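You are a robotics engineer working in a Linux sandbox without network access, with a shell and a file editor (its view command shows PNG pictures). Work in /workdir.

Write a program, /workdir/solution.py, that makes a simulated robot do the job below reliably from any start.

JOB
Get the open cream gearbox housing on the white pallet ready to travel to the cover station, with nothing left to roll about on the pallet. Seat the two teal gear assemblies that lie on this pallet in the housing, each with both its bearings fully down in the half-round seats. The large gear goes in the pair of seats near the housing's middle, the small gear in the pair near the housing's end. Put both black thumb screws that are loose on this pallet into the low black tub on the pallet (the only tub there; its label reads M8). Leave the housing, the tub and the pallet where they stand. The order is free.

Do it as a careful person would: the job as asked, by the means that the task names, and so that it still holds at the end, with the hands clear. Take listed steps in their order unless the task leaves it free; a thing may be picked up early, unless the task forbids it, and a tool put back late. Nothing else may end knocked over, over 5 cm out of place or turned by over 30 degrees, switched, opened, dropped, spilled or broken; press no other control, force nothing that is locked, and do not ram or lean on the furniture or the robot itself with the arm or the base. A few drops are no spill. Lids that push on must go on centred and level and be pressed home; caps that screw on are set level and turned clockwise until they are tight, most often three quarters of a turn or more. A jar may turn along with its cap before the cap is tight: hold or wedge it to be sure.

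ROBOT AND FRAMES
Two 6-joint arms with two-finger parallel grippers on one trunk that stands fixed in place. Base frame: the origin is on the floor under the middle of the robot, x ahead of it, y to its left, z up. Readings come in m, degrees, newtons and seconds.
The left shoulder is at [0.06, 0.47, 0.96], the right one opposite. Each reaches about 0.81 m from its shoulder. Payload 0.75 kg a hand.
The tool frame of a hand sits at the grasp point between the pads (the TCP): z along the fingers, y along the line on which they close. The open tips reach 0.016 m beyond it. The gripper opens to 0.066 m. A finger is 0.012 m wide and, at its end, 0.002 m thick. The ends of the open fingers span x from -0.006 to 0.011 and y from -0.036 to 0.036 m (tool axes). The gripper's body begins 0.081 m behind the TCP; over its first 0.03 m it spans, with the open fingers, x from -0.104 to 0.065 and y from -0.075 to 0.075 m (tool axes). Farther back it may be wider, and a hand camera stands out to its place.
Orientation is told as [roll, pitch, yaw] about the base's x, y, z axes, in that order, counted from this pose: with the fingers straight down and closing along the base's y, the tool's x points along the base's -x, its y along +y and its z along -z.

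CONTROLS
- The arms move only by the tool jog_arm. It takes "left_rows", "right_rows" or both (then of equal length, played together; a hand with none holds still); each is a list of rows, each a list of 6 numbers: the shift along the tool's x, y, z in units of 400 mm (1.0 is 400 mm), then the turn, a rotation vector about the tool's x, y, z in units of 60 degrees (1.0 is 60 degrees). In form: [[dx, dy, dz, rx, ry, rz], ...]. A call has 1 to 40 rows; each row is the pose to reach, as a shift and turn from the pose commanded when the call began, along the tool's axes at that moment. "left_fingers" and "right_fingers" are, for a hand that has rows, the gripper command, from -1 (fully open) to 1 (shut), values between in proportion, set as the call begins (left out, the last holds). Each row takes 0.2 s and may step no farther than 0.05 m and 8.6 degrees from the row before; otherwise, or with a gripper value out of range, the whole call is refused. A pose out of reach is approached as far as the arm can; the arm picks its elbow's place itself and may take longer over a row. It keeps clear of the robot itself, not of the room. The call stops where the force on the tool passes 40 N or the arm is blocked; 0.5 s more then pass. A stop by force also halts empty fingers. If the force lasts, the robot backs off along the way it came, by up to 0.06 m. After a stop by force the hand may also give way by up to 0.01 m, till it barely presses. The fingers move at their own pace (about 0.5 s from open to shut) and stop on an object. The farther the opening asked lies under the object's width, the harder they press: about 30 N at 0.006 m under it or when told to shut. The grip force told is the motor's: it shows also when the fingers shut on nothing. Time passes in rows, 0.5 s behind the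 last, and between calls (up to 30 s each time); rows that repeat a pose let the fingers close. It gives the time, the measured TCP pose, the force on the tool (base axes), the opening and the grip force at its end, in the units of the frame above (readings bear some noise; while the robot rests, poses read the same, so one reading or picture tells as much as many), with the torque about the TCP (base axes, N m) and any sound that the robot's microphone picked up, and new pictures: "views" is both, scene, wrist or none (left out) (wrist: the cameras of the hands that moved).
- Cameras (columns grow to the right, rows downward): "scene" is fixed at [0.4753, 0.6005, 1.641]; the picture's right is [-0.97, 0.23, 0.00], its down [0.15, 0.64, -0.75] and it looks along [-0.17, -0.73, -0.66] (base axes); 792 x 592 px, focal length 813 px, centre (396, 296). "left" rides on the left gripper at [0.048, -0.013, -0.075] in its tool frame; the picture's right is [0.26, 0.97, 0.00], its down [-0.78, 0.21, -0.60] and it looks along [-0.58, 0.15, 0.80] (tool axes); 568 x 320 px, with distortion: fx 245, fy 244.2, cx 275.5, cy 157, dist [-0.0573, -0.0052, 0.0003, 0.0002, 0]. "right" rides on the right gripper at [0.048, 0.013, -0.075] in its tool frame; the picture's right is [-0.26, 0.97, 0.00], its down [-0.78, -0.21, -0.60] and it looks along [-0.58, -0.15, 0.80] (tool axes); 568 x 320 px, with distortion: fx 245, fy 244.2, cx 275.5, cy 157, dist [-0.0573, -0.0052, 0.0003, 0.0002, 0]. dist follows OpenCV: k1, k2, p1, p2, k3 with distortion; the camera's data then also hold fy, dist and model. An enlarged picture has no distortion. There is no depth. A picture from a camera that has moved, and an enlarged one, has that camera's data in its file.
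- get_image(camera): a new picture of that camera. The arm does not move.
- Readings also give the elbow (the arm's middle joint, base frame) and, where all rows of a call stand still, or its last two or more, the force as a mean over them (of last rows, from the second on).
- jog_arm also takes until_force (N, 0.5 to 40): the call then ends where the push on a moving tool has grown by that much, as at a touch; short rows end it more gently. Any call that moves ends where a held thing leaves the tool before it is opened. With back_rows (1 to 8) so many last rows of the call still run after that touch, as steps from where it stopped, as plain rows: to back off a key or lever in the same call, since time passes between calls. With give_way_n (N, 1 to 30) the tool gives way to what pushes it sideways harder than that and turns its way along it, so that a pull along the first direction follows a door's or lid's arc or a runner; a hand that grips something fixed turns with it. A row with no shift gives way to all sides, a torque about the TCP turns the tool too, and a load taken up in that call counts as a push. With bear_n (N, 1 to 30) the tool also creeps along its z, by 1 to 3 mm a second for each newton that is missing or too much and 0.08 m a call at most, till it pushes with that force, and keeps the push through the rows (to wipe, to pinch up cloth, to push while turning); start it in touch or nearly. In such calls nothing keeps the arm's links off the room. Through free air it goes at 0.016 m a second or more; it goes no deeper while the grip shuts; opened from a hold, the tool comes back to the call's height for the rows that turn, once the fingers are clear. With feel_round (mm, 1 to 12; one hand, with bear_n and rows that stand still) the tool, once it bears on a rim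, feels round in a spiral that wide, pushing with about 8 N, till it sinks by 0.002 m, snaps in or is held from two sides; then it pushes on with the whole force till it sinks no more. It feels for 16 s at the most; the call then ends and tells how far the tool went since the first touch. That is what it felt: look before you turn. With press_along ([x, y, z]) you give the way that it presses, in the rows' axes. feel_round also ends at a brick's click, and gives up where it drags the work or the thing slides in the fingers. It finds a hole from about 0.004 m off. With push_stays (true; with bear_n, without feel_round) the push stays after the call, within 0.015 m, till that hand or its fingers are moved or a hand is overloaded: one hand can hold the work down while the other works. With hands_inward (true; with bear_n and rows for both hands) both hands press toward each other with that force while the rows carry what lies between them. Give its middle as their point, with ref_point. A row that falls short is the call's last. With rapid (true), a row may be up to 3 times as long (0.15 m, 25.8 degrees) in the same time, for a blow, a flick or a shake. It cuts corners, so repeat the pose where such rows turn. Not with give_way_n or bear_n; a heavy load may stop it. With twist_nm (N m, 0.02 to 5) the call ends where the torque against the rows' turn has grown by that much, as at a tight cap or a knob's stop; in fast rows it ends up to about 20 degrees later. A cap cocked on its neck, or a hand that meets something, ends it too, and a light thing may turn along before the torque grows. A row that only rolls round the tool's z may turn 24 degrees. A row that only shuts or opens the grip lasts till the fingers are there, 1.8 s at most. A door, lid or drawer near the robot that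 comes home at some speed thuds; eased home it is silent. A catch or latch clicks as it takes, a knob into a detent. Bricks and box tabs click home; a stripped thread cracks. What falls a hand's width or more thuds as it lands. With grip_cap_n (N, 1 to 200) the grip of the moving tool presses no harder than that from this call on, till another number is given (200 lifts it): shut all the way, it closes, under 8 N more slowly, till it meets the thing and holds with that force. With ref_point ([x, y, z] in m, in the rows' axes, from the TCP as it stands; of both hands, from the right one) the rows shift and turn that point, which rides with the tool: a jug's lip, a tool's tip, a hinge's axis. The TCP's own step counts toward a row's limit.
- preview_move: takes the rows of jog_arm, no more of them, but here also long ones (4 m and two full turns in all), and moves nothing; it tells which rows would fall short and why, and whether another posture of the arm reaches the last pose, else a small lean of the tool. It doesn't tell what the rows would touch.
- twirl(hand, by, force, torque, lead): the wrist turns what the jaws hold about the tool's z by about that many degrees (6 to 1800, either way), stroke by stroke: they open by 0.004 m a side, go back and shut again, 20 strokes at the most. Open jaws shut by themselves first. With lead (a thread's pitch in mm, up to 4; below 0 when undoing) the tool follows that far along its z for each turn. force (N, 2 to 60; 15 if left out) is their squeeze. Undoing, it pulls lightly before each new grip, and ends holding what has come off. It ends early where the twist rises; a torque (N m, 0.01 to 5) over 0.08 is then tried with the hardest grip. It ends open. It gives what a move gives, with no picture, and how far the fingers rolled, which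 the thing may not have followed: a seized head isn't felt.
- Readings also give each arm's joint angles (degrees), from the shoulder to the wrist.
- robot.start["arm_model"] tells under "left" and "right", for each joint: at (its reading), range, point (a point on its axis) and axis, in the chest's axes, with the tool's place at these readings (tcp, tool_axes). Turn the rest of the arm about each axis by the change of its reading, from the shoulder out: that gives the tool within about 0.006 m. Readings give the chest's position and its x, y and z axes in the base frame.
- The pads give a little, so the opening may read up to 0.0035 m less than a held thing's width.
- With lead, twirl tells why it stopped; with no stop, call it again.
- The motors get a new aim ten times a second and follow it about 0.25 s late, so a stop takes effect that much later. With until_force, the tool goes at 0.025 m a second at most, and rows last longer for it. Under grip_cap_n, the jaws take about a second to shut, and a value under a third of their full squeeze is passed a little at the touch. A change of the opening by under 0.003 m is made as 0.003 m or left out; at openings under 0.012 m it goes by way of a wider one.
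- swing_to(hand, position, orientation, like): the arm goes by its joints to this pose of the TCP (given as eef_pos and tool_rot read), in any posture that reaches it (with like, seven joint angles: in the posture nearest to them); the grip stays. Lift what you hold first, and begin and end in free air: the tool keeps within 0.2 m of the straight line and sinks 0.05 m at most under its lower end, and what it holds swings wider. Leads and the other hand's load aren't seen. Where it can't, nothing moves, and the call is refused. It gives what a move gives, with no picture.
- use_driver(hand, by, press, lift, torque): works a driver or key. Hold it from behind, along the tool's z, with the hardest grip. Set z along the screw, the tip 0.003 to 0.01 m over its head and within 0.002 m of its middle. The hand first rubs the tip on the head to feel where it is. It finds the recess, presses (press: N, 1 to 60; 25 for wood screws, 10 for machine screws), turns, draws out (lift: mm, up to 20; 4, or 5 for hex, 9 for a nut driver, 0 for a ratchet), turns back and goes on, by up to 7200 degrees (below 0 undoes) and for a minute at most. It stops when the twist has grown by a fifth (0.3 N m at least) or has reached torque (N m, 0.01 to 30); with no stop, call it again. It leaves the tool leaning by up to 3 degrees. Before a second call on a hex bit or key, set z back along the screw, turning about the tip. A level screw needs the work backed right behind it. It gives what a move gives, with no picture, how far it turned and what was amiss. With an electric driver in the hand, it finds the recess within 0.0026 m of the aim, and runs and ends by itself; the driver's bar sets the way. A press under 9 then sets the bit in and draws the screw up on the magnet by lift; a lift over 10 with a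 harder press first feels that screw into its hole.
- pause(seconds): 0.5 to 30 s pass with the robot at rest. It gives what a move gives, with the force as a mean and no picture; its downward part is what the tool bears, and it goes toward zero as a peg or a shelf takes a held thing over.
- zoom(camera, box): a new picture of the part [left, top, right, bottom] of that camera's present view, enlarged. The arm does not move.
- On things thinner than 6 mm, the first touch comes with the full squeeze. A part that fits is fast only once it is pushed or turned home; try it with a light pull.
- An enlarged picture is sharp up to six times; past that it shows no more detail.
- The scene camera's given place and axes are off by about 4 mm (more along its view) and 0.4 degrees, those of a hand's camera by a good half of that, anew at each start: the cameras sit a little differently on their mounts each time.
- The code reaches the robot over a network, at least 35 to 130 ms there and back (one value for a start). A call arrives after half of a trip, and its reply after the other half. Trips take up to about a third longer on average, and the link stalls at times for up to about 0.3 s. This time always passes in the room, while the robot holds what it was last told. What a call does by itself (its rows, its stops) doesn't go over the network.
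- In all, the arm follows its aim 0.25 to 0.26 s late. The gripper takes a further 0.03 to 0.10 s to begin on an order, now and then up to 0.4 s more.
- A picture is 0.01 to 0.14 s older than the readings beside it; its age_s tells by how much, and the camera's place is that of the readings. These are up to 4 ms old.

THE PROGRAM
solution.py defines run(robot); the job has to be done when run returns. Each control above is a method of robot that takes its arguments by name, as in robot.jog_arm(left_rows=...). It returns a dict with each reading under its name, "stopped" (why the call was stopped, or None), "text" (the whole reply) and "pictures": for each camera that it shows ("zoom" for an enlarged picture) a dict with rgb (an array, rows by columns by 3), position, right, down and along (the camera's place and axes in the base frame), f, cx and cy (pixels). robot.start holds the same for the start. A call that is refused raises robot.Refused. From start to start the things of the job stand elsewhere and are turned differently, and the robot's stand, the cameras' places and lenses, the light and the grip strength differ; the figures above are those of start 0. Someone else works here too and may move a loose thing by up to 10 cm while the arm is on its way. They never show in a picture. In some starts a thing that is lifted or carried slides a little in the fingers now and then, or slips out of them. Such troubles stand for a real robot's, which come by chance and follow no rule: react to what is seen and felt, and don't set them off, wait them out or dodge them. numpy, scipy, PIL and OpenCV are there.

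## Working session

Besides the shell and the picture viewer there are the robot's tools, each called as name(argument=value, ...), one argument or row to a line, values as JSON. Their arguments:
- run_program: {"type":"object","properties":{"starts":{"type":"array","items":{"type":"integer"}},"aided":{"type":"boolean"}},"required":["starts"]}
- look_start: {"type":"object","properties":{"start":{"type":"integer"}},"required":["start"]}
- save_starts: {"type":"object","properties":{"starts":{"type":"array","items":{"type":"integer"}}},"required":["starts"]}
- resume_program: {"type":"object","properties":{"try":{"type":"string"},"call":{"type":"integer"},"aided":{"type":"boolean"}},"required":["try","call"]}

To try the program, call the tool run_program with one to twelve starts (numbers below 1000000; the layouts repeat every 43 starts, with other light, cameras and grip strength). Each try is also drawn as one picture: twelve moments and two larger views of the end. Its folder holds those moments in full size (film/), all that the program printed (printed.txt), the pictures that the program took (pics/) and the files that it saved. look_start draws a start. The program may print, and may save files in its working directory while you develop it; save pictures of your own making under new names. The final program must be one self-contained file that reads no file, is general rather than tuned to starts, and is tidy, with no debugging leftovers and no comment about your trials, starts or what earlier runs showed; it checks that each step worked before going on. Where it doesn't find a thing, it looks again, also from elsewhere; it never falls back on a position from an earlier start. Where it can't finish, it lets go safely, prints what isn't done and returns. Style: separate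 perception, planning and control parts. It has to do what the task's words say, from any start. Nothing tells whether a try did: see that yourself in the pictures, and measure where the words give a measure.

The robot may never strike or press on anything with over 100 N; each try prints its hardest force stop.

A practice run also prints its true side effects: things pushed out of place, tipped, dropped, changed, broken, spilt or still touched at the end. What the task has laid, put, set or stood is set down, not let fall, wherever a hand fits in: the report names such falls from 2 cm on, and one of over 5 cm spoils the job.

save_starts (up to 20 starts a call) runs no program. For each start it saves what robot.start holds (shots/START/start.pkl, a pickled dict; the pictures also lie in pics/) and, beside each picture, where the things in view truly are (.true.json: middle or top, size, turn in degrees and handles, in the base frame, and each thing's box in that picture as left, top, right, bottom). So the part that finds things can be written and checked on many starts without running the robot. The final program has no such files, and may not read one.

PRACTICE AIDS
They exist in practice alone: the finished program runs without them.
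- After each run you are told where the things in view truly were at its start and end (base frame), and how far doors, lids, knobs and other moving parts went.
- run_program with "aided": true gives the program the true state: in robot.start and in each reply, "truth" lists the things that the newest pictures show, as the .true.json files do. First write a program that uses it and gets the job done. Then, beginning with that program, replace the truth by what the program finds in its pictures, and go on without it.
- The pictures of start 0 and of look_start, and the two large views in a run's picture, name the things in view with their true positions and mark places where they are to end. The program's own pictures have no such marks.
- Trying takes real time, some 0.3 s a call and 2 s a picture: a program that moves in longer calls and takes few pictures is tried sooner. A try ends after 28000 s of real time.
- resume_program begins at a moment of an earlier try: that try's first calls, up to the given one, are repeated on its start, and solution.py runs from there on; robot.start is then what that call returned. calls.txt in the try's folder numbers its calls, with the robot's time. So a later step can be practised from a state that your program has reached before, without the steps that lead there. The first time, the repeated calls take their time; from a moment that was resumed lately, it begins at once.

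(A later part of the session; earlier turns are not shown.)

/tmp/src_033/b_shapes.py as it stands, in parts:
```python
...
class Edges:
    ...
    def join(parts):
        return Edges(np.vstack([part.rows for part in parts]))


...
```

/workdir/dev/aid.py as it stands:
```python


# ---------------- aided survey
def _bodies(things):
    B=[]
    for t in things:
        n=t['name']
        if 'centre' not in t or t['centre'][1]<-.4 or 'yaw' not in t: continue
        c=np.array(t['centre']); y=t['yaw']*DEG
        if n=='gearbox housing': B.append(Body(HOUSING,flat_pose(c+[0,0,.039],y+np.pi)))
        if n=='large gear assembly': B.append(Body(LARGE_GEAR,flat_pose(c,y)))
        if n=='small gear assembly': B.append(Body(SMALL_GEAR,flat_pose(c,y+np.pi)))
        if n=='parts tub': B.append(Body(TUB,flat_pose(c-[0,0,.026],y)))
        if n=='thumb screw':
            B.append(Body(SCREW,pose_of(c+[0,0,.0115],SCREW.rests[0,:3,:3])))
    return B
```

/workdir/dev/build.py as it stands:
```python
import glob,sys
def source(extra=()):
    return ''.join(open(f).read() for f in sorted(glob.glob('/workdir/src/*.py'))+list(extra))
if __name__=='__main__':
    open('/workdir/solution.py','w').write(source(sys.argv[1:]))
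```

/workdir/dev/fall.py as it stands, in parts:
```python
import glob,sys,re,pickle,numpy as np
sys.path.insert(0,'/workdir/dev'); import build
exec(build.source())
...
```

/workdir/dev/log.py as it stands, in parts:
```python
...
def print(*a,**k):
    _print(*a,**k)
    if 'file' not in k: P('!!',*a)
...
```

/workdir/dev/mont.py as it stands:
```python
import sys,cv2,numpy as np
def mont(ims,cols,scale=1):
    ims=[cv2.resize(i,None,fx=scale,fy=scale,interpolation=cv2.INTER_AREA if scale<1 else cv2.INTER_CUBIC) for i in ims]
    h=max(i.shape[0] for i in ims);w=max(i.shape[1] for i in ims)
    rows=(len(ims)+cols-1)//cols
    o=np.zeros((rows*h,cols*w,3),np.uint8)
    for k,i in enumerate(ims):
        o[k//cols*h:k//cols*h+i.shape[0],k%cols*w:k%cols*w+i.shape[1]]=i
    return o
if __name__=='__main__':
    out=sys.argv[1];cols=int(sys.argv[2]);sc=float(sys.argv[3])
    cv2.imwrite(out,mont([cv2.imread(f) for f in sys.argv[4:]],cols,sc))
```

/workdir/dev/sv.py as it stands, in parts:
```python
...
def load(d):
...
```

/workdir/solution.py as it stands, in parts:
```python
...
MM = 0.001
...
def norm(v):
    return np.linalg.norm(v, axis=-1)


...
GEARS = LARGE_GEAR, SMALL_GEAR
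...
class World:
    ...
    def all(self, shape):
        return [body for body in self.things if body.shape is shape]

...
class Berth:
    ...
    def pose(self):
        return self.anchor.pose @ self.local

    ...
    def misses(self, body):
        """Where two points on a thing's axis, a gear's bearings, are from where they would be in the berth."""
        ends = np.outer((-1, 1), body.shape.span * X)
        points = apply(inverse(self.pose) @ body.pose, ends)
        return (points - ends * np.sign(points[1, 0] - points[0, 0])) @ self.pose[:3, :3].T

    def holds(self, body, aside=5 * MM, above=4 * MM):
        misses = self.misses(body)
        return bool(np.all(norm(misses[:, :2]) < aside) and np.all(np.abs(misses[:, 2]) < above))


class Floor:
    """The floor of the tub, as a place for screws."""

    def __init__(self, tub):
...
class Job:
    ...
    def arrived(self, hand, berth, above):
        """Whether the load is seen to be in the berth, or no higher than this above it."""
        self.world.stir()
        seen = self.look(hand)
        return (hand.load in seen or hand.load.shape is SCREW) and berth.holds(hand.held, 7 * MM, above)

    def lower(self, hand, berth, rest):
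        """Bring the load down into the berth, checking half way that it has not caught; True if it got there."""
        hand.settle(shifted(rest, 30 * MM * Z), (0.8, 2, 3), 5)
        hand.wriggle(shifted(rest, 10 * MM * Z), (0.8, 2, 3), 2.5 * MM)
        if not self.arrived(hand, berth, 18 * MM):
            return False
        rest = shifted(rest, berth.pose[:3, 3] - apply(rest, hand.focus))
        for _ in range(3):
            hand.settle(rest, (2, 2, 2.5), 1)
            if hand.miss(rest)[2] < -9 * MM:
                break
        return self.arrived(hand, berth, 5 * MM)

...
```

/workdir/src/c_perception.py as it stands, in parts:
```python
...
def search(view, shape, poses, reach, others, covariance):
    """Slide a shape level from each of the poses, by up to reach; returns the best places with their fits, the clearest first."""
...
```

```bash
cd /workdir/runs && python - <<'E'
import glob,re
n=0
for f in sorted(glob.glob('02[3-9]_*/log.txt')+glob.glob('03*_*/log.txt')):
    if f.startswith('026'): continue
    L=open(f).read().split('\n'); cur=None; out=[]; k=0
    for l in L:
        if l.startswith('== set_down') and 'gear' in l: k+=1; cur=[l[12:17]+str(k)]; out.append(cur); n+=1
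        elif l.startswith('scene') or l.startswith('=='): cur=None
        elif cur is not None and l.startswith('  rest'):
            m=re.search(r'\[([^\]]*)\] \[([^\]]*)\]',l); lean=float(m.group(1).split()[0]); y=float(m.group(2).split()[1]); last=(lean,y)
        elif cur is not None and l.startswith('  bearings'):
            v=[float(x) for x in re.search(r'\[([^\]]*)\]',l).group(1).split()]
            cur.append('%s(x%.0f y%.1f h%.0f|l%.0f Y%.0f)'%('' if 'True' in l else '!',(v[0]+v[3])/2,(v[1]+v[4])/2,(v[2]+v[5])/2,*last))
    for c in out:
        if any(x.startswith('!') for x in c): print(f[:-8],' '.join(c))
print(n)
E
```

```text
023_start6 large2 (x-1 y3.0 h9|l-39 Y25) !(x0 y3.0 h11|l-39 Y25) (x1 y0.0 h6|l-41 Y21) (x-1 y0.1 h3|l-41 Y21)
024_start11 small2 (x2 y3.2 h11|l-29 Y0) !(x1 y2.9 h10|l-29 Y0) (x-0 y0.8 h7|l-28 Y-3) (x0 y0.0 h1|l-28 Y-3)
024_start18 small1 !(x-2 y2.9 h18|l-22 Y4) (x-1 y0.1 h11|l-24 Y4) (x-0 y-0.2 h-1|l-24 Y4)
024_start26 small1 !(x4 y-0.2 h19|l-26 Y59) (x-1 y0.6 h12|l-28 Y57) (x-1 y-0.2 h2|l-28 Y57)
027_start46 small1 !(x-1 y-0.7 h23|l-56 Y-71) (x2 y0.8 h11|l-58 Y-71) !(x1 y-1.9 h18|l-60 Y-71) (x0 y0.9 h11|l-61 Y-70) (x-2 y-0.6 h-1|l-61 Y-70)
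027_start67 large2 !(x-1 y0.9 h17|l-40 Y-24) (x1 y0.3 h11|l-43 Y-25) (x-1 y-1.2 h-1|l-43 Y-25)
027_start71 large2 (x1 y3.7 h12|l-43 Y21) !(x1 y2.2 h10|l-43 Y21) (x-2 y0.2 h5|l-44 Y14) (x2 y-0.2 h3|l-44 Y14)
029_start131 large2 (x-1 y0.9 h12|l-58 Y-29) !(x-2 y-0.1 h5|l-58 Y-29) (x-0 y0.3 h8|l-58 Y-27) !(x1 y-0.5 h5|l-58 Y-27) (x1 y-0.0 h14|l-58 Y-27) (x-2 y3.1 h13|l-58 Y-28) !(x-2 y0.3 h7|l-58 Y-28)
029_start96 small2 (x-0 y3.0 h10|l-34 Y-43) !(x-0 y3.0 h11|l-34 Y-43) (x-2 y1.9 h8|l-34 Y-46) (x-1 y0.2 h-1|l-34 Y-46)
030_start217 small1 !(x-2 y-2.4 h19|l-62 Y-94)
030_start260 large2 (x1 y-1.5 h17|l-50 Y-36) !(x-2 y-16.1 h19|l-50 Y-36) (x-2 y-0.2 h6|l-50 Y-51) (x1 y-0.2 h1|l-50 Y-51)
031_start175 large2 (x-3 y-1.4 h9|l-47 Y-5) !(x2 y-0.4 h5|l-47 Y-5) (x1 y-2.1 h14|l-48 Y-6) (x2 y0.3 h2|l-48 Y-6)
031_start346 large3 (x-0 y-3.6 h8|l-52 Y-29) !(x2 y-0.4 h19|l-52 Y-29) (x-1 y-1.2 h3|l-50 Y-36) (x1 y-1.3 h2|l-50 Y-36)
031_start389 large3 (x-0 y3.2 h12|l-52 Y-25) !(x-0 y3.2 h11|l-52 Y-25) (x-1 y1.2 h8|l-53 Y-36) (x-1 y-0.6 h-0|l-53 Y-36)
032_start1004 large2 !(x-2 y-0.2 h18|l-45 Y120) (x-1 y1.2 h12|l-44 Y115) (x2 y-0.2 h-1|l-44 Y115)
033_start1008 small1 (x-0 y0.9 h6|l-40 Y-89) !(x-1 y-5.5 h14|l-40 Y-89) (x-1 y0.1 h2|l-38 Y-86) (x-1 y0.1 h2|l-38 Y-86)
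033_start1008 large2 !(x-2 y-0.9 h18|l-32 Y-17) !(x-3 y-0.2 h15|l-32 Y-18) (x2 y0.6 h13|l-31 Y-16) (x-2 y-0.2 h-2|l-31 Y-16)
033_start1009 large2 (x-1 y3.5 h12|l-36 Y22) !(x-2 y3.3 h12|l-36 Y22) (x-2 y0.6 h12|l-36 Y14) (x-2 y0.2 h-1|l-36 Y14)
033_start1015 small1 !(x-3 y-0.4 h19|l-24 Y56) (x-1 y-1.2 h10|l-25 Y55) (x-1 y-0.3 h-1|l-25 Y55)
034_start1015 small1 !(x-3 y-0.6 h17|l-23 Y57) (x-2 y-1.1 h11|l-23 Y57) (x-0 y-0.2 h1|l-23 Y57)
034_start1017 large2 (x-1 y3.0 h10|l-36 Y22) !(x-2 y2.9 h10|l-36 Y22) (x1 y2.8 h11|l-39 Y13) !(x1 y2.7 h11|l-39 Y13) (x-0 y-0.9 h9|l-40 Y3) (x-2 y-0.1 h-0|l-40 Y3)
174
```

```bash
cd /workdir/runs && python - <<'E'
import glob,re,numpy as np
rows=[]
for f in sorted(glob.glob('02[3-9]_*/log.txt')+glob.glob('03*_*/log.txt')):
    if f.startswith('026'): continue
    L=open(f).read().split('\n'); on=False; seq=[]
    for l in L:
        if l.startswith('== set_down') and 'gear' in l: on=True; seq=[]
        elif l.startswith('scene') or l.startswith('=='): on=False
        elif on and l.startswith('  rest'): seq=[]
        elif on and l.startswith('  bearings'):
            v=[float(x) for x in re.search(r'\[([^\]]*)\]',l).group(1).split()]
            seq.append(((v[1]+v[4])/2,(v[2]+v[5])/2,'True' in l))
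            if len(seq)==2: rows.append((seq[0][0],seq[0][1],seq[1][2],f[:-8]))
print(len(rows))
for r in sorted(rows,key=lambda r:-abs(r[0]))[:28]: print('%.1f h%.0f'%r[:2],r[2],r[3])
E
```

```text
186
3.8 h14 True 031_start132
3.7 h12 False 027_start71
-3.6 h8 False 031_start346
3.5 h12 False 033_start1009
-3.5 h10 True 033_start1013
3.2 h11 False 024_start11
3.2 h10 True 028_start58
3.2 h12 False 031_start389
3.1 h13 False 029_start131
3.0 h10 False 029_start96
3.0 h9 False 023_start6
3.0 h10 False 034_start1017
2.8 h11 False 034_start1017
2.7 h12 True 033_start1014
2.6 h12 True 027_start58
2.5 h9 True 028_start56
2.5 h10 True 027_start64
2.4 h12 True 034_start1019
2.4 h12 True 031_start175
2.4 h15 True 033_start1015
2.2 h10 True 023_start9
2.2 h12 True 032_start303
2.2 h8 True 023_start14
-2.1 h14 True 031_start175
1.9 h9 True 024_start27
1.9 h8 True 029_start96
1.9 h9 True 032_start1003
-1.9 h8 True 024_start19
```

```bash
cd /workdir && cat > /tmp/e.py <<'E'
import sys; sys.path.insert(0,'/workdir/dev'); from ed import *
sub(D,'''        return bool(np.all(norm(misses[:, :2]) < aside) and np.all(np.abs(misses[:, 2]) < above))
''','''        return bool(np.all(norm(misses[:, :2]) < aside) and np.all(np.abs(misses[:, 2]) < above))

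    def wedges(self, body):
        """Whether a gear half way down is up against the lips of its seats, as when it meets the other one tooth on tooth."""
        return body.shape in GEARS and abs(self.misses(body).mean(axis=0) @ np.cross(Z, self.pose[:3, 0])) > 2.8 * MM
''')
sub(F,'''        if not self.arrived(hand, berth, 18 * MM):
''','''        if not self.arrived(hand, berth, 18 * MM) or berth.wedges(hand.held):
''')
E
python /tmp/e.py && python dev/build.py dev/log.py dev/aid.py && python -c "import ast;ast.parse(open('solution.py').read())" && grep -v '^  mv\|settled\|confirm' runs/034_start1034/log.txt | cut -c1-180 | grep -B9 -A6 'no room' 
```

```text
look 12 t123 -*thumb 0.63/27 [-0.1 -0.4 -0.1] | tub 0.86/116 [ 0.5  0.4 -0.4] | large 0.66/194 [ 0.6 -0.2  0. ] | small 0.93/116 [-0.7 -0.1  0.1]  off [-8.4  3.3 -0.8 -1.1  2.   0.
  rest 10.7 [  40.6  -35.6    0.  -163.5] [673.1 -77.4 979.7] sp24 
find thumb screw  False 0.73/30 0.58/48 0.70/21  0.7s
find thumb screw fallen False 0.76/63 0.67/61 0.71/35  3.6s
scene 13 t144 housi 0.97/545 [ 0.   0.1 -0.5] | tub 0.99/184 [-0.1 -0.3  0.7] | large 0.91/340 [-0.4  0.1  0.2] | small 0.87/232 [ 0.4  0.1 -0. ] | thumb 1.00/36 [-0.3  0.   0. ] m
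== take thumb screw right t144
look 14 t165 housi 0.95/367 [ 3.5 -3.   5.5] | tub 1.00/67 [-0.5  1.  -2.4] | -large 0.36/49 [-0.1  0.5  0.4] | small 0.71/166 [ 0.9 -0.4 -0.3] | thumb 0.95/55 [ 0.6 -0.8  0.3]  of
look 15 t169 small 0.80/132 [ 0.5 -0.  -1.1] | thumb 0.68/38 [ 0.1  0.1 -0.1]  off [-7.3 -0.4  2.4 -0.3  0.  -1.5]  0.3s
look 16 t172 large 0.80/33 [-0.1 -0.5  0.8] | small 0.61/71 [-0.5 -0.5  0.2] | thumb 0.69/38 [ 0.9  0.3 -0.4]  off [-7.6 -0.3  1.7 -0.5  0.3 -1.5]  0.4s
!! Setback: there is no room to take the thumb screw.
find thumb screw  False 0.64/53 0.67/29 0.73/22  0.8s
find thumb screw fallen False 0.71/59 0.63/57 0.54/45  3.7s
scene 17 t186 housi 0.98/548 [ 0.1  0.  -0.5] | tub 0.98/182 [ 0.  -0.3  0.6] | large 0.90/336 [-0.  -0.   0.2] | small 0.85/227 [-0.   0.1 -0. ] | thumb 1.00/35 [-1.1 -0.3  0.1] m
== take small gear left t186
look 18 t206 housi 0.95/503 [ 6.3  0.8 15.1] | tub 0.92/85 [-0.3  1.8 -2.2] | large 0.72/127 [0.5 0.1 0.3] | small 0.84/159 [ 0.1 -0.6  0.1]  off [-4.4 -2.8 -8.9  2.1 -0.1  0.2]  0
look 19 t210 housi 0.91/316 [ 0.9 -0.1  0.8] | tub 0.82/58 [ 0.1  0.2 -0.4] | large 0.82/117 [ 0.3 -0.1 -0.1] | small 0.92/298 [ 1.1  0.  -0.6] | thumb 0.81/47 [-0.2 -0.4  0. ]  of
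```

run_program(
  starts=[1017,1009,1032,1033,1035,1036],
)

```text
start 1017: the program ran to its end; ended at 322 s after 155 calls; force stops 0; side effects: none; picture: runs/035_start1017/film.png
truly, at the start (base frame, m): small gear assembly middle [0.473, 0.178, 0.944], turned 180.0 degrees; near housing's input seat top [0.445, -0.043, 0.974], turned 180.0 degrees; large gear assembly middle [0.623, 0.153, 0.966], turned 180.0 degrees; near housing's output seat top [0.445, 0.023, 0.974], turned 180.0 degrees; thumb screw middle [0.37, 0.187, 0.937], turned 161.0 degrees; parts tub middle [0.616, -0.003, 0.946], turned -152.0 degrees; thumb screw middle [0.356, -0.087, 0.937], turned 7.0 degrees; input shaft middle [0.477, 0.178, 0.944], turned to -0.0 degrees (shut 0.0, open 360.0); track roller middle [0.36, -0.478, 0.88], turned to 0.0 degrees (shut 0.0, open 360.0); gearbox cover middle [0.464, -0.668, 1.029], turned -180.0 degrees; track roller middle [0.36, -0.433, 0.88], turned to 0.0 degrees (shut 0.0, open 360.0); track roller middle [0.36, -0.524, 0.88], turned to -0.0 degrees (shut 0.0, open 360.0); track roller middle [0.36, 0.204, 0.88], turned to 0.0 degrees (shut 0.0, open 360.0); track roller middle [0.36, -0.387, 0.88], turned to 0.0 degrees (shut 0.0, open 360.0); track roller middle [0.36, 0.25, 0.88], turned to 0.0 degrees (shut 0.0, open 360.0); gearbox housing middle [0.445, 0.01, 0.959], turned 180.0 degrees
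truly, at the end (base frame, m): small gear assembly middle [0.443, -0.044, 0.998], turned 179.0 degrees; near housing's input seat top [0.443, -0.043, 0.974], turned 179.0 degrees; large gear assembly middle [0.445, 0.023, 0.998], turned 179.0 degrees; near housing's output seat top [0.443, 0.023, 0.974], turned 179.0 degrees; thumb screw middle [0.578, 0.005, 0.931], turned 5.0 degrees; parts tub middle [0.616, -0.004, 0.946], turned -152.0 degrees; thumb screw middle [0.6, -0.019, 0.931], turned 21.0 degrees; gearbox cover middle [0.464, -0.668, 1.029], turned -180.0 degrees; track roller middle [0.36, -0.524, 0.88], turned to -0.0 degrees (shut 0.0, open 360.0); track roller middle [0.36, -0.478, 0.88], turned to 0.0 degrees (shut 0.0, open 360.0); gearbox housing middle [0.464, -0.668, 0.959], turned 180.0 degrees; track roller middle [0.36, -0.433, 0.88], turned to 0.0 degrees (shut 0.0, open 360.0); track roller middle [0.36, -0.387, 0.88], turned to 0.0 degrees (shut 0.0, open 360.0); track roller middle [0.36, -0.342, 0.88], turned to 0.0 degrees (shut 0.0, open 360.0); workpiece pallet middle [0.523, -0.678, 0.907], turned 180.0 degrees; track roller middle [0.36, -0.296, 0.88], turned to 0.0 degrees (shut 0.0, open 360.0)
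truly, parts that move: input shaft turns from 0 (shut) to 360 (open) degrees: -0 at the start, -15.5 to 25.4 on the way, 25.4 at the end; track roller turns from 0 (shut) to 360 (open) degrees: 0 at the start, 0 to 0 on the way, 0 at the end; track roller turns from 0 (shut) to 360 (open) degrees: 0 at the start, 0 to 0 on the way, 0 at the end; track roller turns from 0 (shut) to 360 (open) degrees: -0 at the start, -0 to -0 on the way, -0 at the end; track roller turns from 0 (shut) to 360 (open) degrees: 0 at the start, -3.4 to 0 on the way, -3.4 at the end; track roller turns from 0 (shut) to 360 (open) degrees: 0 at the start, 0 to 0 on the way, 0 at the end; track roller turns from 0 (shut) to 360 (open) degrees: 0 at the start, 0 to 0 on the way, 0 at the end; track roller turns from 0 (shut) to 360 (open) degrees: 0 at the start, 0 to 0 on the way, 0 at the end
Both gears are seated, and both screws are in the tub.

start 1009: the program ran to its end; ended at 316 s after 152 calls; force stops 0; side effects: thumb screw was let fall 4 cm into its place; picture: runs/035_start1009/film.png
truly, at the start (base frame, m): small gear assembly middle [0.473, 0.178, 0.944], turned 180.0 degrees; near housing's input seat top [0.445, -0.043, 0.974], turned 180.0 degrees; large gear assembly middle [0.623, 0.153, 0.966], turned 180.0 degrees; near housing's output seat top [0.445, 0.023, 0.974], turned 180.0 degrees; thumb screw middle [0.349, 0.042, 0.937], turned 146.0 degrees; parts tub middle [0.626, -0.008, 0.946], turned 127.0 degrees; thumb screw middle [0.353, -0.041, 0.937], turned -55.0 degrees; track roller middle [0.36, -0.478, 0.88], turned to 0.0 degrees (shut 0.0, open 360.0); track roller middle [0.36, -0.433, 0.88], turned to 0.0 degrees (shut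 0.0, open 360.0); gearbox cover middle [0.464, -0.668, 1.029], turned -180.0 degrees; track roller middle [0.36, -0.524, 0.88], turned to -0.0 degrees (shut 0.0, open 360.0); gearbox housing middle [0.445, 0.01, 0.959], turned 180.0 degrees; track roller middle [0.36, -0.387, 0.88], turned to 0.0 degrees (shut 0.0, open 360.0); track roller middle [0.36, 0.204, 0.88], turned to 0.0 degrees (shut 0.0, open 360.0); input shaft middle [0.477, 0.178, 0.944], turned to -0.0 degrees (shut 0.0, open 360.0); track roller middle [0.36, -0.342, 0.88], turned to 0.0 degrees (shut 0.0, open 360.0)
truly, at the end (base frame, m): small gear assembly middle [0.441, -0.046, 0.998], turned 180.0 degrees; near housing's input seat top [0.442, -0.046, 0.974], turned 180.0 degrees; large gear assembly middle [0.442, 0.02, 0.998], turned 180.0 degrees; near housing's output seat top [0.442, 0.02, 0.974], turned 180.0 degrees; thumb screw middle [0.637, -0.076, 0.931], turned 8.0 degrees; parts tub middle [0.625, -0.012, 0.946], turned 127.0 degrees; thumb screw middle [0.633, -0.026, 0.931], turned -30.0 degrees; gearbox cover middle [0.464, -0.668, 1.029], turned -180.0 degrees; track roller middle [0.36, -0.524, 0.88], turned to -0.0 degrees (shut 0.0, open 360.0); gearbox housing middle [0.464, -0.668, 0.959], turned 180.0 degrees; track roller middle [0.36, -0.478, 0.88], turned to 0.0 degrees (shut 0.0, open 360.0); track roller middle [0.36, -0.433, 0.88], turned to 0.0 degrees (shut 0.0, open 360.0); track roller middle [0.36, -0.387, 0.88], turned to 0.0 degrees (shut 0.0, open 360.0); track roller middle [0.36, -0.342, 0.88], turned to 0.0 degrees (shut 0.0, open 360.0); workpiece pallet middle [0.523, -0.678, 0.907], turned 180.0 degrees; track roller middle [0.36, -0.888, 0.88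], turned to 0.0 degrees (shut 0.0, open 360.0)
truly, parts that move: track roller turns from 0 (shut) to 360 (open) degrees: 0 at the start, 0 to 0 on the way, 0 at the end; track roller turns from 0 (shut) to 360 (open) degrees: 0 at the start, 0 to 0 on the way, 0 at the end; track roller turns from 0 (shut) to 360 (open) degrees: -0 at the start, -0 to -0 on the way, -0 at the end; track roller turns from 0 (shut) to 360 (open) degrees: 0 at the start, 0 to 0 on the way, 0 at the end; track roller turns from 0 (shut) to 360 (open) degrees: 0 at the start, -10.7 to 0.1 on the way, -10.7 at the end; input shaft turns from 0 (shut) to 360 (open) degrees: -0 at the start, -0.4 to 76.4 on the way, 76.4 at the end; track roller turns from 0 (shut) to 360 (open) degrees: 0 at the start, 0 to 0 on the way, 0 at the end; track roller turns from 0 (shut) to 360 (open) degrees: 0 at the start, 0 to 0 on the way, 0 at the end
Both gears are seated, and both screws are in the tub.

start 1032: the program ran to its end; ended at 334 s after 161 calls; force stops 0; side effects: none; picture: runs/035_start1032/film.png
truly, at the start (base frame, m): small gear assembly middle [0.423, 0.127, 0.944], turned 180.0 degrees; near housing's input seat top [0.395, -0.093, 0.974], turned 180.0 degrees; large gear assembly middle [0.573, 0.102, 0.966], turned 180.0 degrees; near housing's output seat top [0.395, -0.027, 0.974], turned 180.0 degrees; thumb screw middle [0.291, 0.045, 0.937], turned -170.0 degrees; parts tub middle [0.58, -0.052, 0.946], turned 163.0 degrees; thumb screw middle [0.294, -0.1, 0.937], turned 118.0 degrees; gearbox housing middle [0.395, -0.041, 0.959], turned 180.0 degrees; input shaft middle [0.427, 0.127, 0.944], turned to -0.0 degrees (shut 0.0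, open 360.0); track roller middle [0.31, -0.165, 0.88], turned to 0.0 degrees (shut 0.0, open 360.0); track roller middle [0.31, 0.154, 0.88], turned to 0.0 degrees (shut 0.0, open 360.0); track roller middle [0.31, -0.21, 0.88], turned to 0.0 degrees (shut 0.0, open 360.0); track roller middle [0.31, 0.199, 0.88], turned to 0.0 degrees (shut 0.0, open 360.0); track roller middle [0.31, -0.256, 0.88], turned to 0.0 degrees (shut 0.0, open 360.0); track roller middle [0.31, 0.245, 0.88], turned to 0.0 degrees (shut 0.0, open 360.0); workpiece pallet middle [0.473, -0.008, 0.907], turned 180.0 degrees
truly, at the end (base frame, m): small gear assembly middle [0.396, -0.093, 0.998], turned 180.0 degrees; near housing's input seat top [0.395, -0.093, 0.974], turned 180.0 degrees; large gear assembly middle [0.395, -0.027, 0.998], turned 180.0 degrees; near housing's output seat top [0.395, -0.027, 0.974], turned 180.0 degrees; thumb screw middle [0.573, -0.018, 0.933], turned -27.0 degrees; parts tub middle [0.58, -0.051, 0.946], turned 163.0 degrees; thumb screw middle [0.543, -0.013, 0.931], turned 2.0 degrees; gearbox cover middle [0.414, -0.719, 1.029], turned 180.0 degrees; track roller middle [0.31, -0.574, 0.88], turned to -0.0 degrees (shut 0.0, open 360.0); track roller middle [0.31, -0.529, 0.88], turned to 0.0 degrees (shut 0.0, open 360.0); track roller middle [0.31, -0.483, 0.88], turned to 0.0 degrees (shut 0.0, open 360.0); gearbox housing middle [0.414, -0.719, 0.959], turned 180.0 degrees; track roller middle [0.31, -0.438, 0.88], turned to 0.0 degrees (shut 0.0, open 360.0); track roller middle [0.31, -0.392, 0.88], turned to 0.0 degrees (shut 0.0, open 360.0); track roller middle [0.31, -0.347, 0.88], turned to 0.0 degrees (shut 0.0, open 360.0); workpiece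 pallet middle [0.473, -0.728, 0.907], turned 180.0 degrees
truly, parts that move: input shaft turns from 0 (shut) to 360 (open) degrees: -0 at the start, -21 to 23.1 on the way, 23.1 at the end; track roller turns from 0 (shut) to 360 (open) degrees: 0 at the start, 0 to 0 on the way, 0 at the end; track roller turns from 0 (shut) to 360 (open) degrees: 0 at the start, -10.6 to 6.4 on the way, 2.7 at the end; track roller turns from 0 (shut) to 360 (open) degrees: 0 at the start, 0 to 0 on the way, 0 at the end; track roller turns from 0 (shut) to 360 (open) degrees: 0 at the start, 0 to 0 on the way, 0 at the end; track roller turns from 0 (shut) to 360 (open) degrees: 0 at the start, 0 to 0 on the way, 0 at the end; track roller turns from 0 (shut) to 360 (open) degrees: 0 at the start, 0 to 0 on the way, 0 at the end; track roller turns from 0 (shut) to 360 (open) degrees: 0 at the start, 0 to 0 on the way, 0 at the end
Both gears are seated, and both screws are in the tub.

start 1033: the program ran to its end; ended at 445 s after 205 calls; force stops 0; side effects: none; picture: runs/035_start1033/film.png
truly, at the start (base frame, m): small gear assembly middle [0.423, 0.128, 0.944], turned 180.0 degrees; near housing's input seat top [0.395, -0.093, 0.974], turned 180.0 degrees; large gear assembly middle [0.573, 0.103, 0.966], turned 180.0 degrees; near housing's output seat top [0.395, -0.027, 0.974], turned 180.0 degrees; thumb screw middle [0.303, 0.092, 0.937], turned 170.0 degrees; parts tub middle [0.564, -0.025, 0.946], turned 74.0 degrees; thumb screw middle [0.29, -0.12, 0.937], turned 71.0 degrees; gearbox housing middle [0.395, -0.04, 0.959], turned 180.0 degrees; input shaft middle [0.427, 0.128, 0.944], turned to -0.0 degrees (shut 0.0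, open 360.0); track roller middle [0.31, 0.154, 0.88], turned to 0.0 degrees (shut 0.0, open 360.0); track roller middle [0.31, -0.164, 0.88], turned to 0.0 degrees (shut 0.0, open 360.0); track roller middle [0.31, 0.2, 0.88], turned to 0.0 degrees (shut 0.0, open 360.0); track roller middle [0.31, -0.21, 0.88], turned to 0.0 degrees (shut 0.0, open 360.0); track roller middle [0.31, 0.245, 0.88], turned to 0.0 degrees (shut 0.0, open 360.0); track roller middle [0.31, -0.255, 0.88], turned to 0.0 degrees (shut 0.0, open 360.0); track roller middle [0.31, -0.301, 0.88], turned to 0.0 degrees (shut 0.0, open 360.0)
truly, at the end (base frame, m): small gear assembly middle [0.391, -0.07, 0.998], turned 179.0 degrees; near housing's input seat top [0.391, -0.07, 0.974], turned 179.0 degrees; large gear assembly middle [0.391, -0.004, 0.998], turned 179.0 degrees; near housing's output seat top [0.392, -0.004, 0.974], turned 179.0 degrees; thumb screw middle [0.559, -0.025, 0.933], turned 124.0 degrees; parts tub middle [0.563, -0.007, 0.946], turned 75.0 degrees; thumb screw middle [0.587, 0.007, 0.941], turned -121.0 degrees; gearbox cover middle [0.414, -0.718, 1.029], turned -180.0 degrees; track roller middle [0.31, -0.574, 0.88], turned to -0.0 degrees (shut 0.0, open 360.0); track roller middle [0.31, -0.528, 0.88], turned to 0.0 degrees (shut 0.0, open 360.0); track roller middle [0.31, -0.483, 0.88], turned to 0.0 degrees (shut 0.0, open 360.0); gearbox housing middle [0.414, -0.718, 0.959], turned 180.0 degrees; track roller middle [0.31, -0.437, 0.88], turned to 0.0 degrees (shut 0.0, open 360.0); track roller middle [0.31, -0.392, 0.88], turned to 0.0 degrees (shut 0.0, open 360.0); track roller middle [0.31, -0.346, 0.88], turned to 0.0 degrees (shut 0.0,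 open 360.0); workpiece pallet middle [0.473, -0.728, 0.907], turned 180.0 degrees
truly, parts that move: input shaft turns from 0 (shut) to 360 (open) degrees: -0 at the start, -0 to 58.1 on the way, 58.1 at the end; track roller turns from 0 (shut) to 360 (open) degrees: 0 at the start, 0 to 94 on the way, 80.4 at the end; track roller turns from 0 (shut) to 360 (open) degrees: 0 at the start, 0 to 0 on the way, 0 at the end; track roller turns from 0 (shut) to 360 (open) degrees: 0 at the start, 0 to 0 on the way, 0 at the end; track roller turns from 0 (shut) to 360 (open) degrees: 0 at the start, 0 to 0 on the way, 0 at the end; track roller turns from 0 (shut) to 360 (open) degrees: 0 at the start, 0 to 0 on the way, 0 at the end; track roller turns from 0 (shut) to 360 (open) degrees: 0 at the start, 0 to 0 on the way, 0 at the end; track roller turns from 0 (shut) to 360 (open) degrees: 0 at the start, 0 to 0 on the way, 0 at the end
Setback: the thumb screw is not where it was.
Both gears are seated, and both screws are in the tub.

start 1035: the program ran to its end; ended at 386 s after 175 calls; force stops 0; side effects: thumb screw was let fall 3 cm into its place; thumb screw was let fall 3 cm into its place; picture: runs/035_start1035/film.png
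truly, at the start (base frame, m): small gear assembly middle [0.473, 0.177, 0.944], turned 180.0 degrees; near housing's input seat top [0.499, -0.068, 0.974], turned -177.0 degrees; large gear assembly middle [0.623, 0.152, 0.966], turned 180.0 degrees; near housing's output seat top [0.496, -0.002, 0.974], turned -177.0 degrees; thumb screw middle [0.353, 0.105, 0.937], turned -111.0 degrees; parts tub middle [0.642, -0.042, 0.946], turned -94.0 degrees; thumb screw middle [0.35, -0.074, 0.937], turned 162.0 degrees; input shaft middle [0.477, 0.177, 0.944], turned to -0.0 degrees (shut 0.0, open 360.0); track roller middle [0.36, 0.204, 0.88], turned to 0.0 degrees (shut 0.0, open 360.0); track roller middle [0.36, -0.115, 0.88], turned to 0.0 degrees (shut 0.0, open 360.0); track roller middle [0.36, 0.249, 0.88], turned to 0.0 degrees (shut 0.0, open 360.0); track roller middle [0.36, -0.16, 0.88], turned to 0.0 degrees (shut 0.0, open 360.0); gearbox housing middle [0.497, -0.016, 0.959], turned -177.0 degrees; track roller middle [0.36, 0.295, 0.88], turned to 0.0 degrees (shut 0.0, open 360.0); track roller middle [0.36, -0.206, 0.88], turned to 0.0 degrees (shut 0.0, open 360.0); track roller middle [0.36, -0.251, 0.88], turned to 0.0 degrees (shut 0.0, open 360.0)
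truly, at the end (base frame, m): small gear assembly middle [0.499, -0.073, 0.998], turned -177.0 degrees; near housing's input seat top [0.498, -0.073, 0.974], turned -177.0 degrees; large gear assembly middle [0.494, -0.007, 0.998], turned -177.0 degrees; near housing's output seat top [0.495, -0.007, 0.974], turned -177.0 degrees; thumb screw middle [0.62, -0.098, 0.941], turned 65.0 degrees; parts tub middle [0.642, -0.047, 0.946], turned -94.0 degrees; thumb screw middle [0.629, -0.07, 0.931], turned -165.0 degrees; gearbox cover middle [0.464, -0.669, 1.029], turned 180.0 degrees; track roller middle [0.36, -0.524, 0.88], turned to -0.0 degrees (shut 0.0, open 360.0); track roller middle [0.36, -0.479, 0.88], turned to 0.0 degrees (shut 0.0, open 360.0); gearbox housing middle [0.464, -0.669, 0.959], turned 180.0 degrees; track roller middle [0.36, -0.433, 0.88], turned to 0.0 degrees (shut 0.0, open 360.0); track roller middle [0.36, -0.388, 0.88], turned to 0.0 degrees (shut 0.0, open 360.0); track roller middle [0.36, -0.342, 0.88], turned to 0.0 degrees (shut 0.0, open 360.0); workpiece pallet middle [0.523, -0.678, 0.907], turned 180.0 degrees; track roller middle [0.36, -0.297, 0.88], turned to 0.0 degrees (shut 0.0, open 360.0)
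truly, parts that move: input shaft turns from 0 (shut) to 360 (open) degrees: -0 at the start, -9.9 to 47.8 on the way, 47.8 at the end; track roller turns from 0 (shut) to 360 (open) degrees: 0 at the start, -28.1 to 0 on the way, -19.6 at the end; track roller turns from 0 (shut) to 360 (open) degrees: 0 at the start, 0 to 0 on the way, 0 at the end; track roller turns from 0 (shut) to 360 (open) degrees: 0 at the start, 0 to 0 on the way, 0 at the end; track roller turns from 0 (shut) to 360 (open) degrees: 0 at the start, 0 to 0 on the way, 0 at the end; track roller turns from 0 (shut) to 360 (open) degrees: 0 at the start, 0 to 0 on the way, 0 at the end; track roller turns from 0 (shut) to 360 (open) degrees: 0 at the start, 0 to 0 on the way, 0 at the end; track roller turns from 0 (shut) to 360 (open) degrees: 0 at the start, 0 to 0 on the way, 0 at the end
Both gears are seated, and both screws are in the tub.

start 1036: the program ran to its end; ended at 347 s after 163 calls; force stops 0; side effects: none; picture: runs/035_start1036/film.png
truly, at the start (base frame, m): small gear assembly middle [0.423, 0.127, 0.944], turned 180.0 degrees; near housing's input seat top [0.395, -0.093, 0.974], turned 180.0 degrees; large gear assembly middle [0.573, 0.102, 0.966], turned 180.0 degrees; near housing's output seat top [0.395, -0.027, 0.974], turned 180.0 degrees; thumb screw middle [0.301, 0.019, 0.937], turned 160.0 degrees; parts tub middle [0.56, -0.101, 0.946], turned -4.0 degrees; thumb screw middle [0.292, -0.119, 0.937], turned -91.0 degrees; gearbox housing middle [0.395, -0.041, 0.959], turned 180.0 degrees; input shaft middle [0.427, 0.127, 0.944], turned to -0.0 degrees (shut 0.0, open 360.0); track roller middle [0.31, -0.165, 0.88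], turned to 0.0 degrees (shut 0.0, open 360.0); track roller middle [0.31, 0.154, 0.88], turned to 0.0 degrees (shut 0.0, open 360.0); track roller middle [0.31, 0.199, 0.88], turned to 0.0 degrees (shut 0.0, open 360.0); track roller middle [0.31, -0.21, 0.88], turned to 0.0 degrees (shut 0.0, open 360.0); track roller middle [0.31, 0.245, 0.88], turned to 0.0 degrees (shut 0.0, open 360.0); track roller middle [0.31, -0.256, 0.88], turned to 0.0 degrees (shut 0.0, open 360.0); track roller middle [0.31, -0.301, 0.88], turned to 0.0 degrees (shut 0.0, open 360.0)
truly, at the end (base frame, m): small gear assembly middle [0.393, -0.088, 0.998], turned -179.0 degrees; near housing's input seat top [0.394, -0.088, 0.974], turned -179.0 degrees; large gear assembly middle [0.393, -0.022, 0.998], turned -179.0 degrees; near housing's output seat top [0.393, -0.022, 0.974], turned -179.0 degrees; thumb screw middle [0.572, -0.085, 0.931], turned -91.0 degrees; parts tub middle [0.56, -0.099, 0.946], turned -4.0 degrees; thumb screw middle [0.557, -0.084, 0.941], turned -109.0 degrees; gearbox cover middle [0.414, -0.719, 1.029], turned 180.0 degrees; track roller middle [0.31, -0.574, 0.88], turned to -0.0 degrees (shut 0.0, open 360.0); track roller middle [0.31, -0.529, 0.88], turned to 0.0 degrees (shut 0.0, open 360.0); track roller middle [0.31, -0.483, 0.88], turned to 0.0 degrees (shut 0.0, open 360.0); gearbox housing middle [0.414, -0.719, 0.959], turned 180.0 degrees; track roller middle [0.31, -0.438, 0.88], turned to 0.0 degrees (shut 0.0, open 360.0); track roller middle [0.31, -0.392, 0.88], turned to 0.0 degrees (shut 0.0, open 360.0); track roller middle [0.31, -0.347, 0.88], turned to 0.0 degrees (shut 0.0, open 360.0); workpiece pallet middle [0.473, -0.728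, 0.907], turned 180.0 degrees
truly, parts that move: input shaft turns from 0 (shut) to 360 (open) degrees: -0 at the start, -2.1 to 8.3 on the way, 8 at the end; track roller turns from 0 (shut) to 360 (open) degrees: 0 at the start, 0 to 0 on the way, 0 at the end; track roller turns from 0 (shut) to 360 (open) degrees: 0 at the start, 0 to 2.5 on the way, 2.2 at the end; track roller turns from 0 (shut) to 360 (open) degrees: 0 at the start, 0 to 0 on the way, 0 at the end; track roller turns from 0 (shut) to 360 (open) degrees: 0 at the start, 0 to 0 on the way, 0 at the end; track roller turns from 0 (shut) to 360 (open) degrees: 0 at the start, 0 to 0 on the way, 0 at the end; track roller turns from 0 (shut) to 360 (open) degrees: 0 at the start, 0 to 0 on the way, 0 at the end; track roller turns from 0 (shut) to 360 (open) degrees: 0 at the start, 0 to 0 on the way, 0 at the end
Setback: the thumb screw is not where it was.
Both gears are seated, and both screws are in the tub.
```

```bash
cd /workdir/runs && grep '^scene\|^==\|^!!\|bearings' 035_start1033/log.txt | cut -c1-170; python - <<'E'
import pickle,numpy as np
np.set_printoptions(precision=0,suppress=True)
REC,M=pickle.load(open('035_start1033/rec.pkl','rb'))
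print(' '.join('%d:%.0f'%(r['n'],1000*[p[1,3] for n,p,s in r['things'] if n=='housing'][0]) for r in REC))
E
```

```text
scene 0 t15 housi 0.99/539 [-0.1 -0.   0. ] missing ['thumb screw']
== take thumb screw right t34
!! Setback: the thumb screw is not where it was.
scene 5 t73 housi 0.98/536 [0.1 0.4 0.2] | tub 0.84/173 [ 2.4 -0.6  0.2] | large 0.64/235 [0.  0.  0.3] | small 0.75/265 [-0.1 -0.4 -0.1] | thumb 0.87/74 [-0.1 -0.  -0.1]
== take thumb screw right t73
== put thumb screw right t109
scene 14 t153 housi 0.97/530 [0.1 0.4 0.1] | tub 0.81/166 [ 0.7 -0.4  0.1] | large 0.66/241 [-0.1 -0.2  0.2] | small 0.74/262 [-0.2 -0.3 -0. ] missing []
== take thumb screw right t153
== put thumb screw right t190
scene 25 t255 housi 0.97/534 [-0.2 12.6  0. ] | -large 0.12/43 [-2.7  1.5  0. ] | -small 0.60/209 [  0.3 -11.3   0.5] | -tub 0.86/179 [ 0.5 -9.7  1. ] missing []
== take small gear left t255
== put small gear left t289
== set_down small gear left t295
  bearings small [ 1.8 -0.6  6.4  1.7  0.   7. ] True
  bearings small [ 0.5  0.1 -0.2  0.5  0.2  0. ] True
scene 38 t328 housi 0.96/432 [-0.4  0.2  0.1] | tub 0.81/181 [ 1.8 -1.2  0.1] | large 0.74/246 [ 0.5 -2.2  0.3] | small 0.64/171 [-0.6  0.9 -0.2] missing []
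  bearings small [ 0.1  0.6 -0.2  0.1 -0.1 -0.5] True
== take large gear left t328
== put large gear left t354
== set_down large gear left t364
  bearings large [ 1.8 -1.6  5.9  1.8 -1.9  6.4] True
  bearings large [-1.2  0.4 19.2 -1.7 -1.7 10.1] False
  bearings large [-1.5  4.  10.6 -1.5  3.  10.1] True
  bearings large [0.4 2.8 8.9 0.4 1.1 9. ] True
  bearings large [-0.3  0.8  1.9 -0.3  0.3  1.2] True
scene 60 t445 housi 0.93/321 [-0.8  1.6  0.1] | tub 0.82/184 [-1.3 -1.  -0.5] | small 0.58/135 [-0.4  0.7 -0.1] | large 0.52/130 [-0.4 -0.1  0.2] missing []
  bearings large [-1.   0.1 -0.5 -1.  -0.5 -1. ] True
  bearings small [ 0.1  0.4 -0.   0.1 -0.2 -0.6] True
  bearings large [-1.   0.1 -0.5 -1.  -0.5 -1. ] True
  bearings small [ 0.1  0.4 -0.   0.1 -0.2 -0.6] True
!! Both gears are seated, and both screws are in the tub.
1:-42 2:-41 3:-40 4:-40 6:-39 7:-39 8:-40 9:-40 10:-40 11:-39 12:-39 13:-39 15:-39 16:-39 17:-39 18:-39 19:-39 20:-39 21:-33 22:-33 23:-29 24:-29 26:-15 27:-16 28:-16 29:-16 30:-16 31:-16 32:-16 33:-16 34:-14 35:-13 36:-12 37:-13 39:-12 40:-13 41:-12 42:-12 43:-12 44:-12 45:-12 46:-12 47:-14 48:-12 49:-12 50:-12 51:-12 52:-15 53:-15 54:-15 55:-16 56:-17 57:-17 58:-17 59:-17
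```

```bash
cd /workdir/runs && awk '/^scene 14/{p=1} /^scene 25/{print;exit} p{print}' 035_start1033/log.txt | grep -v 'confirm' | cut -c1-200; python ../dev/mont.py /tmp/m.png 3 0.55 $(for n in 18 19 20 21 22 23 24 25 26; do echo 035_start1033/v$n.jpg; done)
```

```text
scene 14 t153 housi 0.97/530 [0.1 0.4 0.1] | tub 0.81/166 [ 0.7 -0.4  0.1] | large 0.66/241 [-0.1 -0.2  0.2] | small 0.74/262 [-0.2 -0.3 -0. ] missing []
== take thumb screw right t153
  mv 28 miss [0.8 1.2 7.9] 1.3deg |F| 4 sp34 gap 28.0
look 15 t173 housi 0.91/341 [ 0.4 -3.2 -1.9] | small 0.87/89 [-0.1  0.3  0.3]  off [ 7.3 -0.8  5.6  0.3 -0.3  1.8]  0.4s
  mv  9 miss [ -2.4  -3.4 -12.5] 2.0deg |F| 7 sp132 gap 44.0
look 16 t176 housi 0.83/52 [-0.2  1.   0.5] | thumb 0.84/77 [-0.7  1.5  0.2]  off [6.  0.1 5.9 0.4 0.1 1.5]  0.2s
  mv  6 miss [-0.6 -1.4 -1.9] 0.3deg |F| 2 sp144 gap 44.0
look 17 t179 housi 0.98/51 [ 0.2  0.1 -0.1] | thumb 0.88/78 [-0.6  0.1 -0.8]  off [ 6.  -0.3  6.1  0.4  0.   1.5]  0.3s
  mv  4 miss [-1.9  0.6 -0.9] 0.5deg |F|15 sp151 gap 43.6
  mv  1 miss [-2.9  2.4  5.9] 0.6deg |F|20 sp154 gap 44.0
  mv  1 miss [5.7 2.5 6.4] 1.4deg |F|19 sp150 gap 44.0
  mv  2 miss [5.5 2.2 6.3] 1.6deg |F|24 sp153 gap 43.6
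  settled [5.3 2.  6.4] (2, 2, 2.5)
look 18 t184 -housi 0.76/28 [ 0.4  1.3 -0.1]  off [ 6.1 -0.6  6.1  0.4 -0.1  1.5]  0.2s
  mv  2 miss [5.6 1.1 5.9] 1.6deg |F|27 sp154 gap 43.6
  mv  2 miss [-0.8  5.1  6. ] 1.1deg |F|16 sp150 gap 44.2
  settled [-0.8  5.1  6. ] (2.5, 2.5, 3)
look 19 t188 *thumb 0.80/55 [-6.5 12.6  3.4] | -housi 0.30/9 [-0.9  0.7 -0.4]  off [ 6.2 -0.5  5.9  0.4 -0.1  1.5]  0.3s
  mv  4 miss [-1.6  4.2  3. ] 0.8deg |F|10 sp132 gap 16.4
look 20 t190 *thumb 0.97/70 [ 0.9 -2.  -0.9] | -housi 0.22/15 [-0.4  0.2  0. ]  off [ 6.3 -0.4  6.   0.5 -0.1  1.5]  0.3s
== put thumb screw right t190
  rest 6.6 [  39.7  -13.8    0.  -149.2] [575.2 -24.9 954. ] sp29 
  mv 73 miss [-1.3  5.5 -1.2] 0.7deg |F|30 sp35 gap 16.4
look 21 t211 *thumb 0.78/52 [-3.3 -1.1 -3.8] | -housi 0.55/48 [1.  2.8 5.2] | -tub 0.72/94 [-1.9  7.2  5.1] | -large 0.20/22 [0.  0.8 0.7] | small 0.69/177 [ 1.2 11.8  0.3]  off [ 9.3 -8.3  9.5 -0.3 -
  mv  9 miss [ 1.7 -4.2  0.5] 0.3deg |F|10 sp33 gap 16.4
look 22 t216 *thumb 0.78/52 [ 0.  -0.3  0.6] | -housi 0.52/51 [3.5 5.9 6.9] | -tub 0.79/112 [-0.7  6.4  5.8] | -large 0.40/28 [-0.4 -1.6 -1.7] | small 0.69/116 [-1.3 -1.  -1. ]  off [ 8.7 -8.4 10.  -0
find tub  True 0.81/157 0.68/121 0.62/125 [574.7  -5.  920.2] 3.0s
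find thumb screw  False 0.66/57 0.81/17 0.53/45  0.9s
find thumb screw  False 0.58/29 0.58/11 0.62/8  0.5s
  rest 7.4 [  40.3  -26.1    0.  -164.1] [591.2   6.  954.3] sp29 
  mv 13 miss [-4.7  2.6 -7.1] 0.9deg |F| 8 sp77 gap 16.4
look 23 t228 *thumb 0.78/52 [ 0.1  0.6 -1.7] | -housi 0.54/40 [1.2 0.6 0.4] | -large 0.24/33 [-0.6 -1.5 -0.8] | small 0.80/137 [ 2.6 -0.6 -1.6] | tub 0.87/143 [-1.1 -4.7  5.8]  off [ 9.7 -4.8  5.   0.
  rest 6.8 [  40.3  -26.     0.  -164.1] [590.6   6.2 954.6] sp29 
  mv 12 miss [-5.8  6.9 -2.5] 0.5deg |F|30 sp29 gap 16.4
look 24 t233 *thumb 0.78/52 [ 0.   0.2 -0.3] | -large 0.19/42 [ 1.  -0.2 -0. ] | small 0.69/99 [-0.7 -1.1 -0.9] | tub 0.87/81 [-0.4 -0.   0.1]  off [ 9.4 -4.5  5.   0.4 -1.7  1.2]  0.4s
  rest 6.7 [  40.3  -26.1    0.  -164.1] [590.4   6.  954.7] sp31 
  mv  4 miss [ 6.4 -4.6  2.7] 0.6deg |F|25 sp26 gap 16.4
  mv  3 miss [-4.6  1.9 -5.5] 0.7deg |F| 9 sp32 gap 16.4
  settled [-4.6  1.7 -5.6] (3, 3, 2.5)
  mv  1 miss [ 2.2 -3.7 -0.7] 0.5deg |F| 4 sp32 gap 16.4
  settled [ 1.6 -4.3  0.1] (3, 3, 2.5)
  mv  1 miss [ 1.  -1.8 -0.6] 0.7deg |F| 8 sp32 gap 16.4
  settled [ 0.5 -2.1  0.2] (3, 3, 2.5)
  settled [ 0.5 -2.1 -0. ] (3, 3, 2.5)
  settled [ 0.5 -2.1 -0. ] (3, 3, 2.5)
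  mv  2 miss [ 2.2 -1.   3.7] 0.7deg |F|11 sp26 gap 28.4
  mv  7 miss [ 3.7 -1.5  2.1] 0.7deg |F|13 sp45 gap 28.4
  mv 37 miss [-3.6  0.1  2.8] 0.3deg |F| 9 sp191 gap 28.4
find tub  True 0.81/168 0.69/115 0.56/118 [574.2  -4.5 920. ] 3.4s
find large gear  True 0.72/242 0.44/157 0.41/145 [583.  161.7 966.3] 2.4s
find small gear  True 0.64/213 0.57/202 0.25/3 [432.4 139.2 944. ] 1.5s
find thumb screw  False 0.70/14 0.58/15 0.00/0  0.7s
find thumb screw fallen False 0.72/46 0.58/44 0.55/46  3.9s
scene 25 t255 housi 0.97/534 [-0.2 12.6  0. ] | -large 0.12/43 [-2.7  1.5  0. ] | -small 0.60/209 [  0.3 -11.3   0.5] | -tub 0.86/179 [ 0.5 -9.7  1. ] missing []
```

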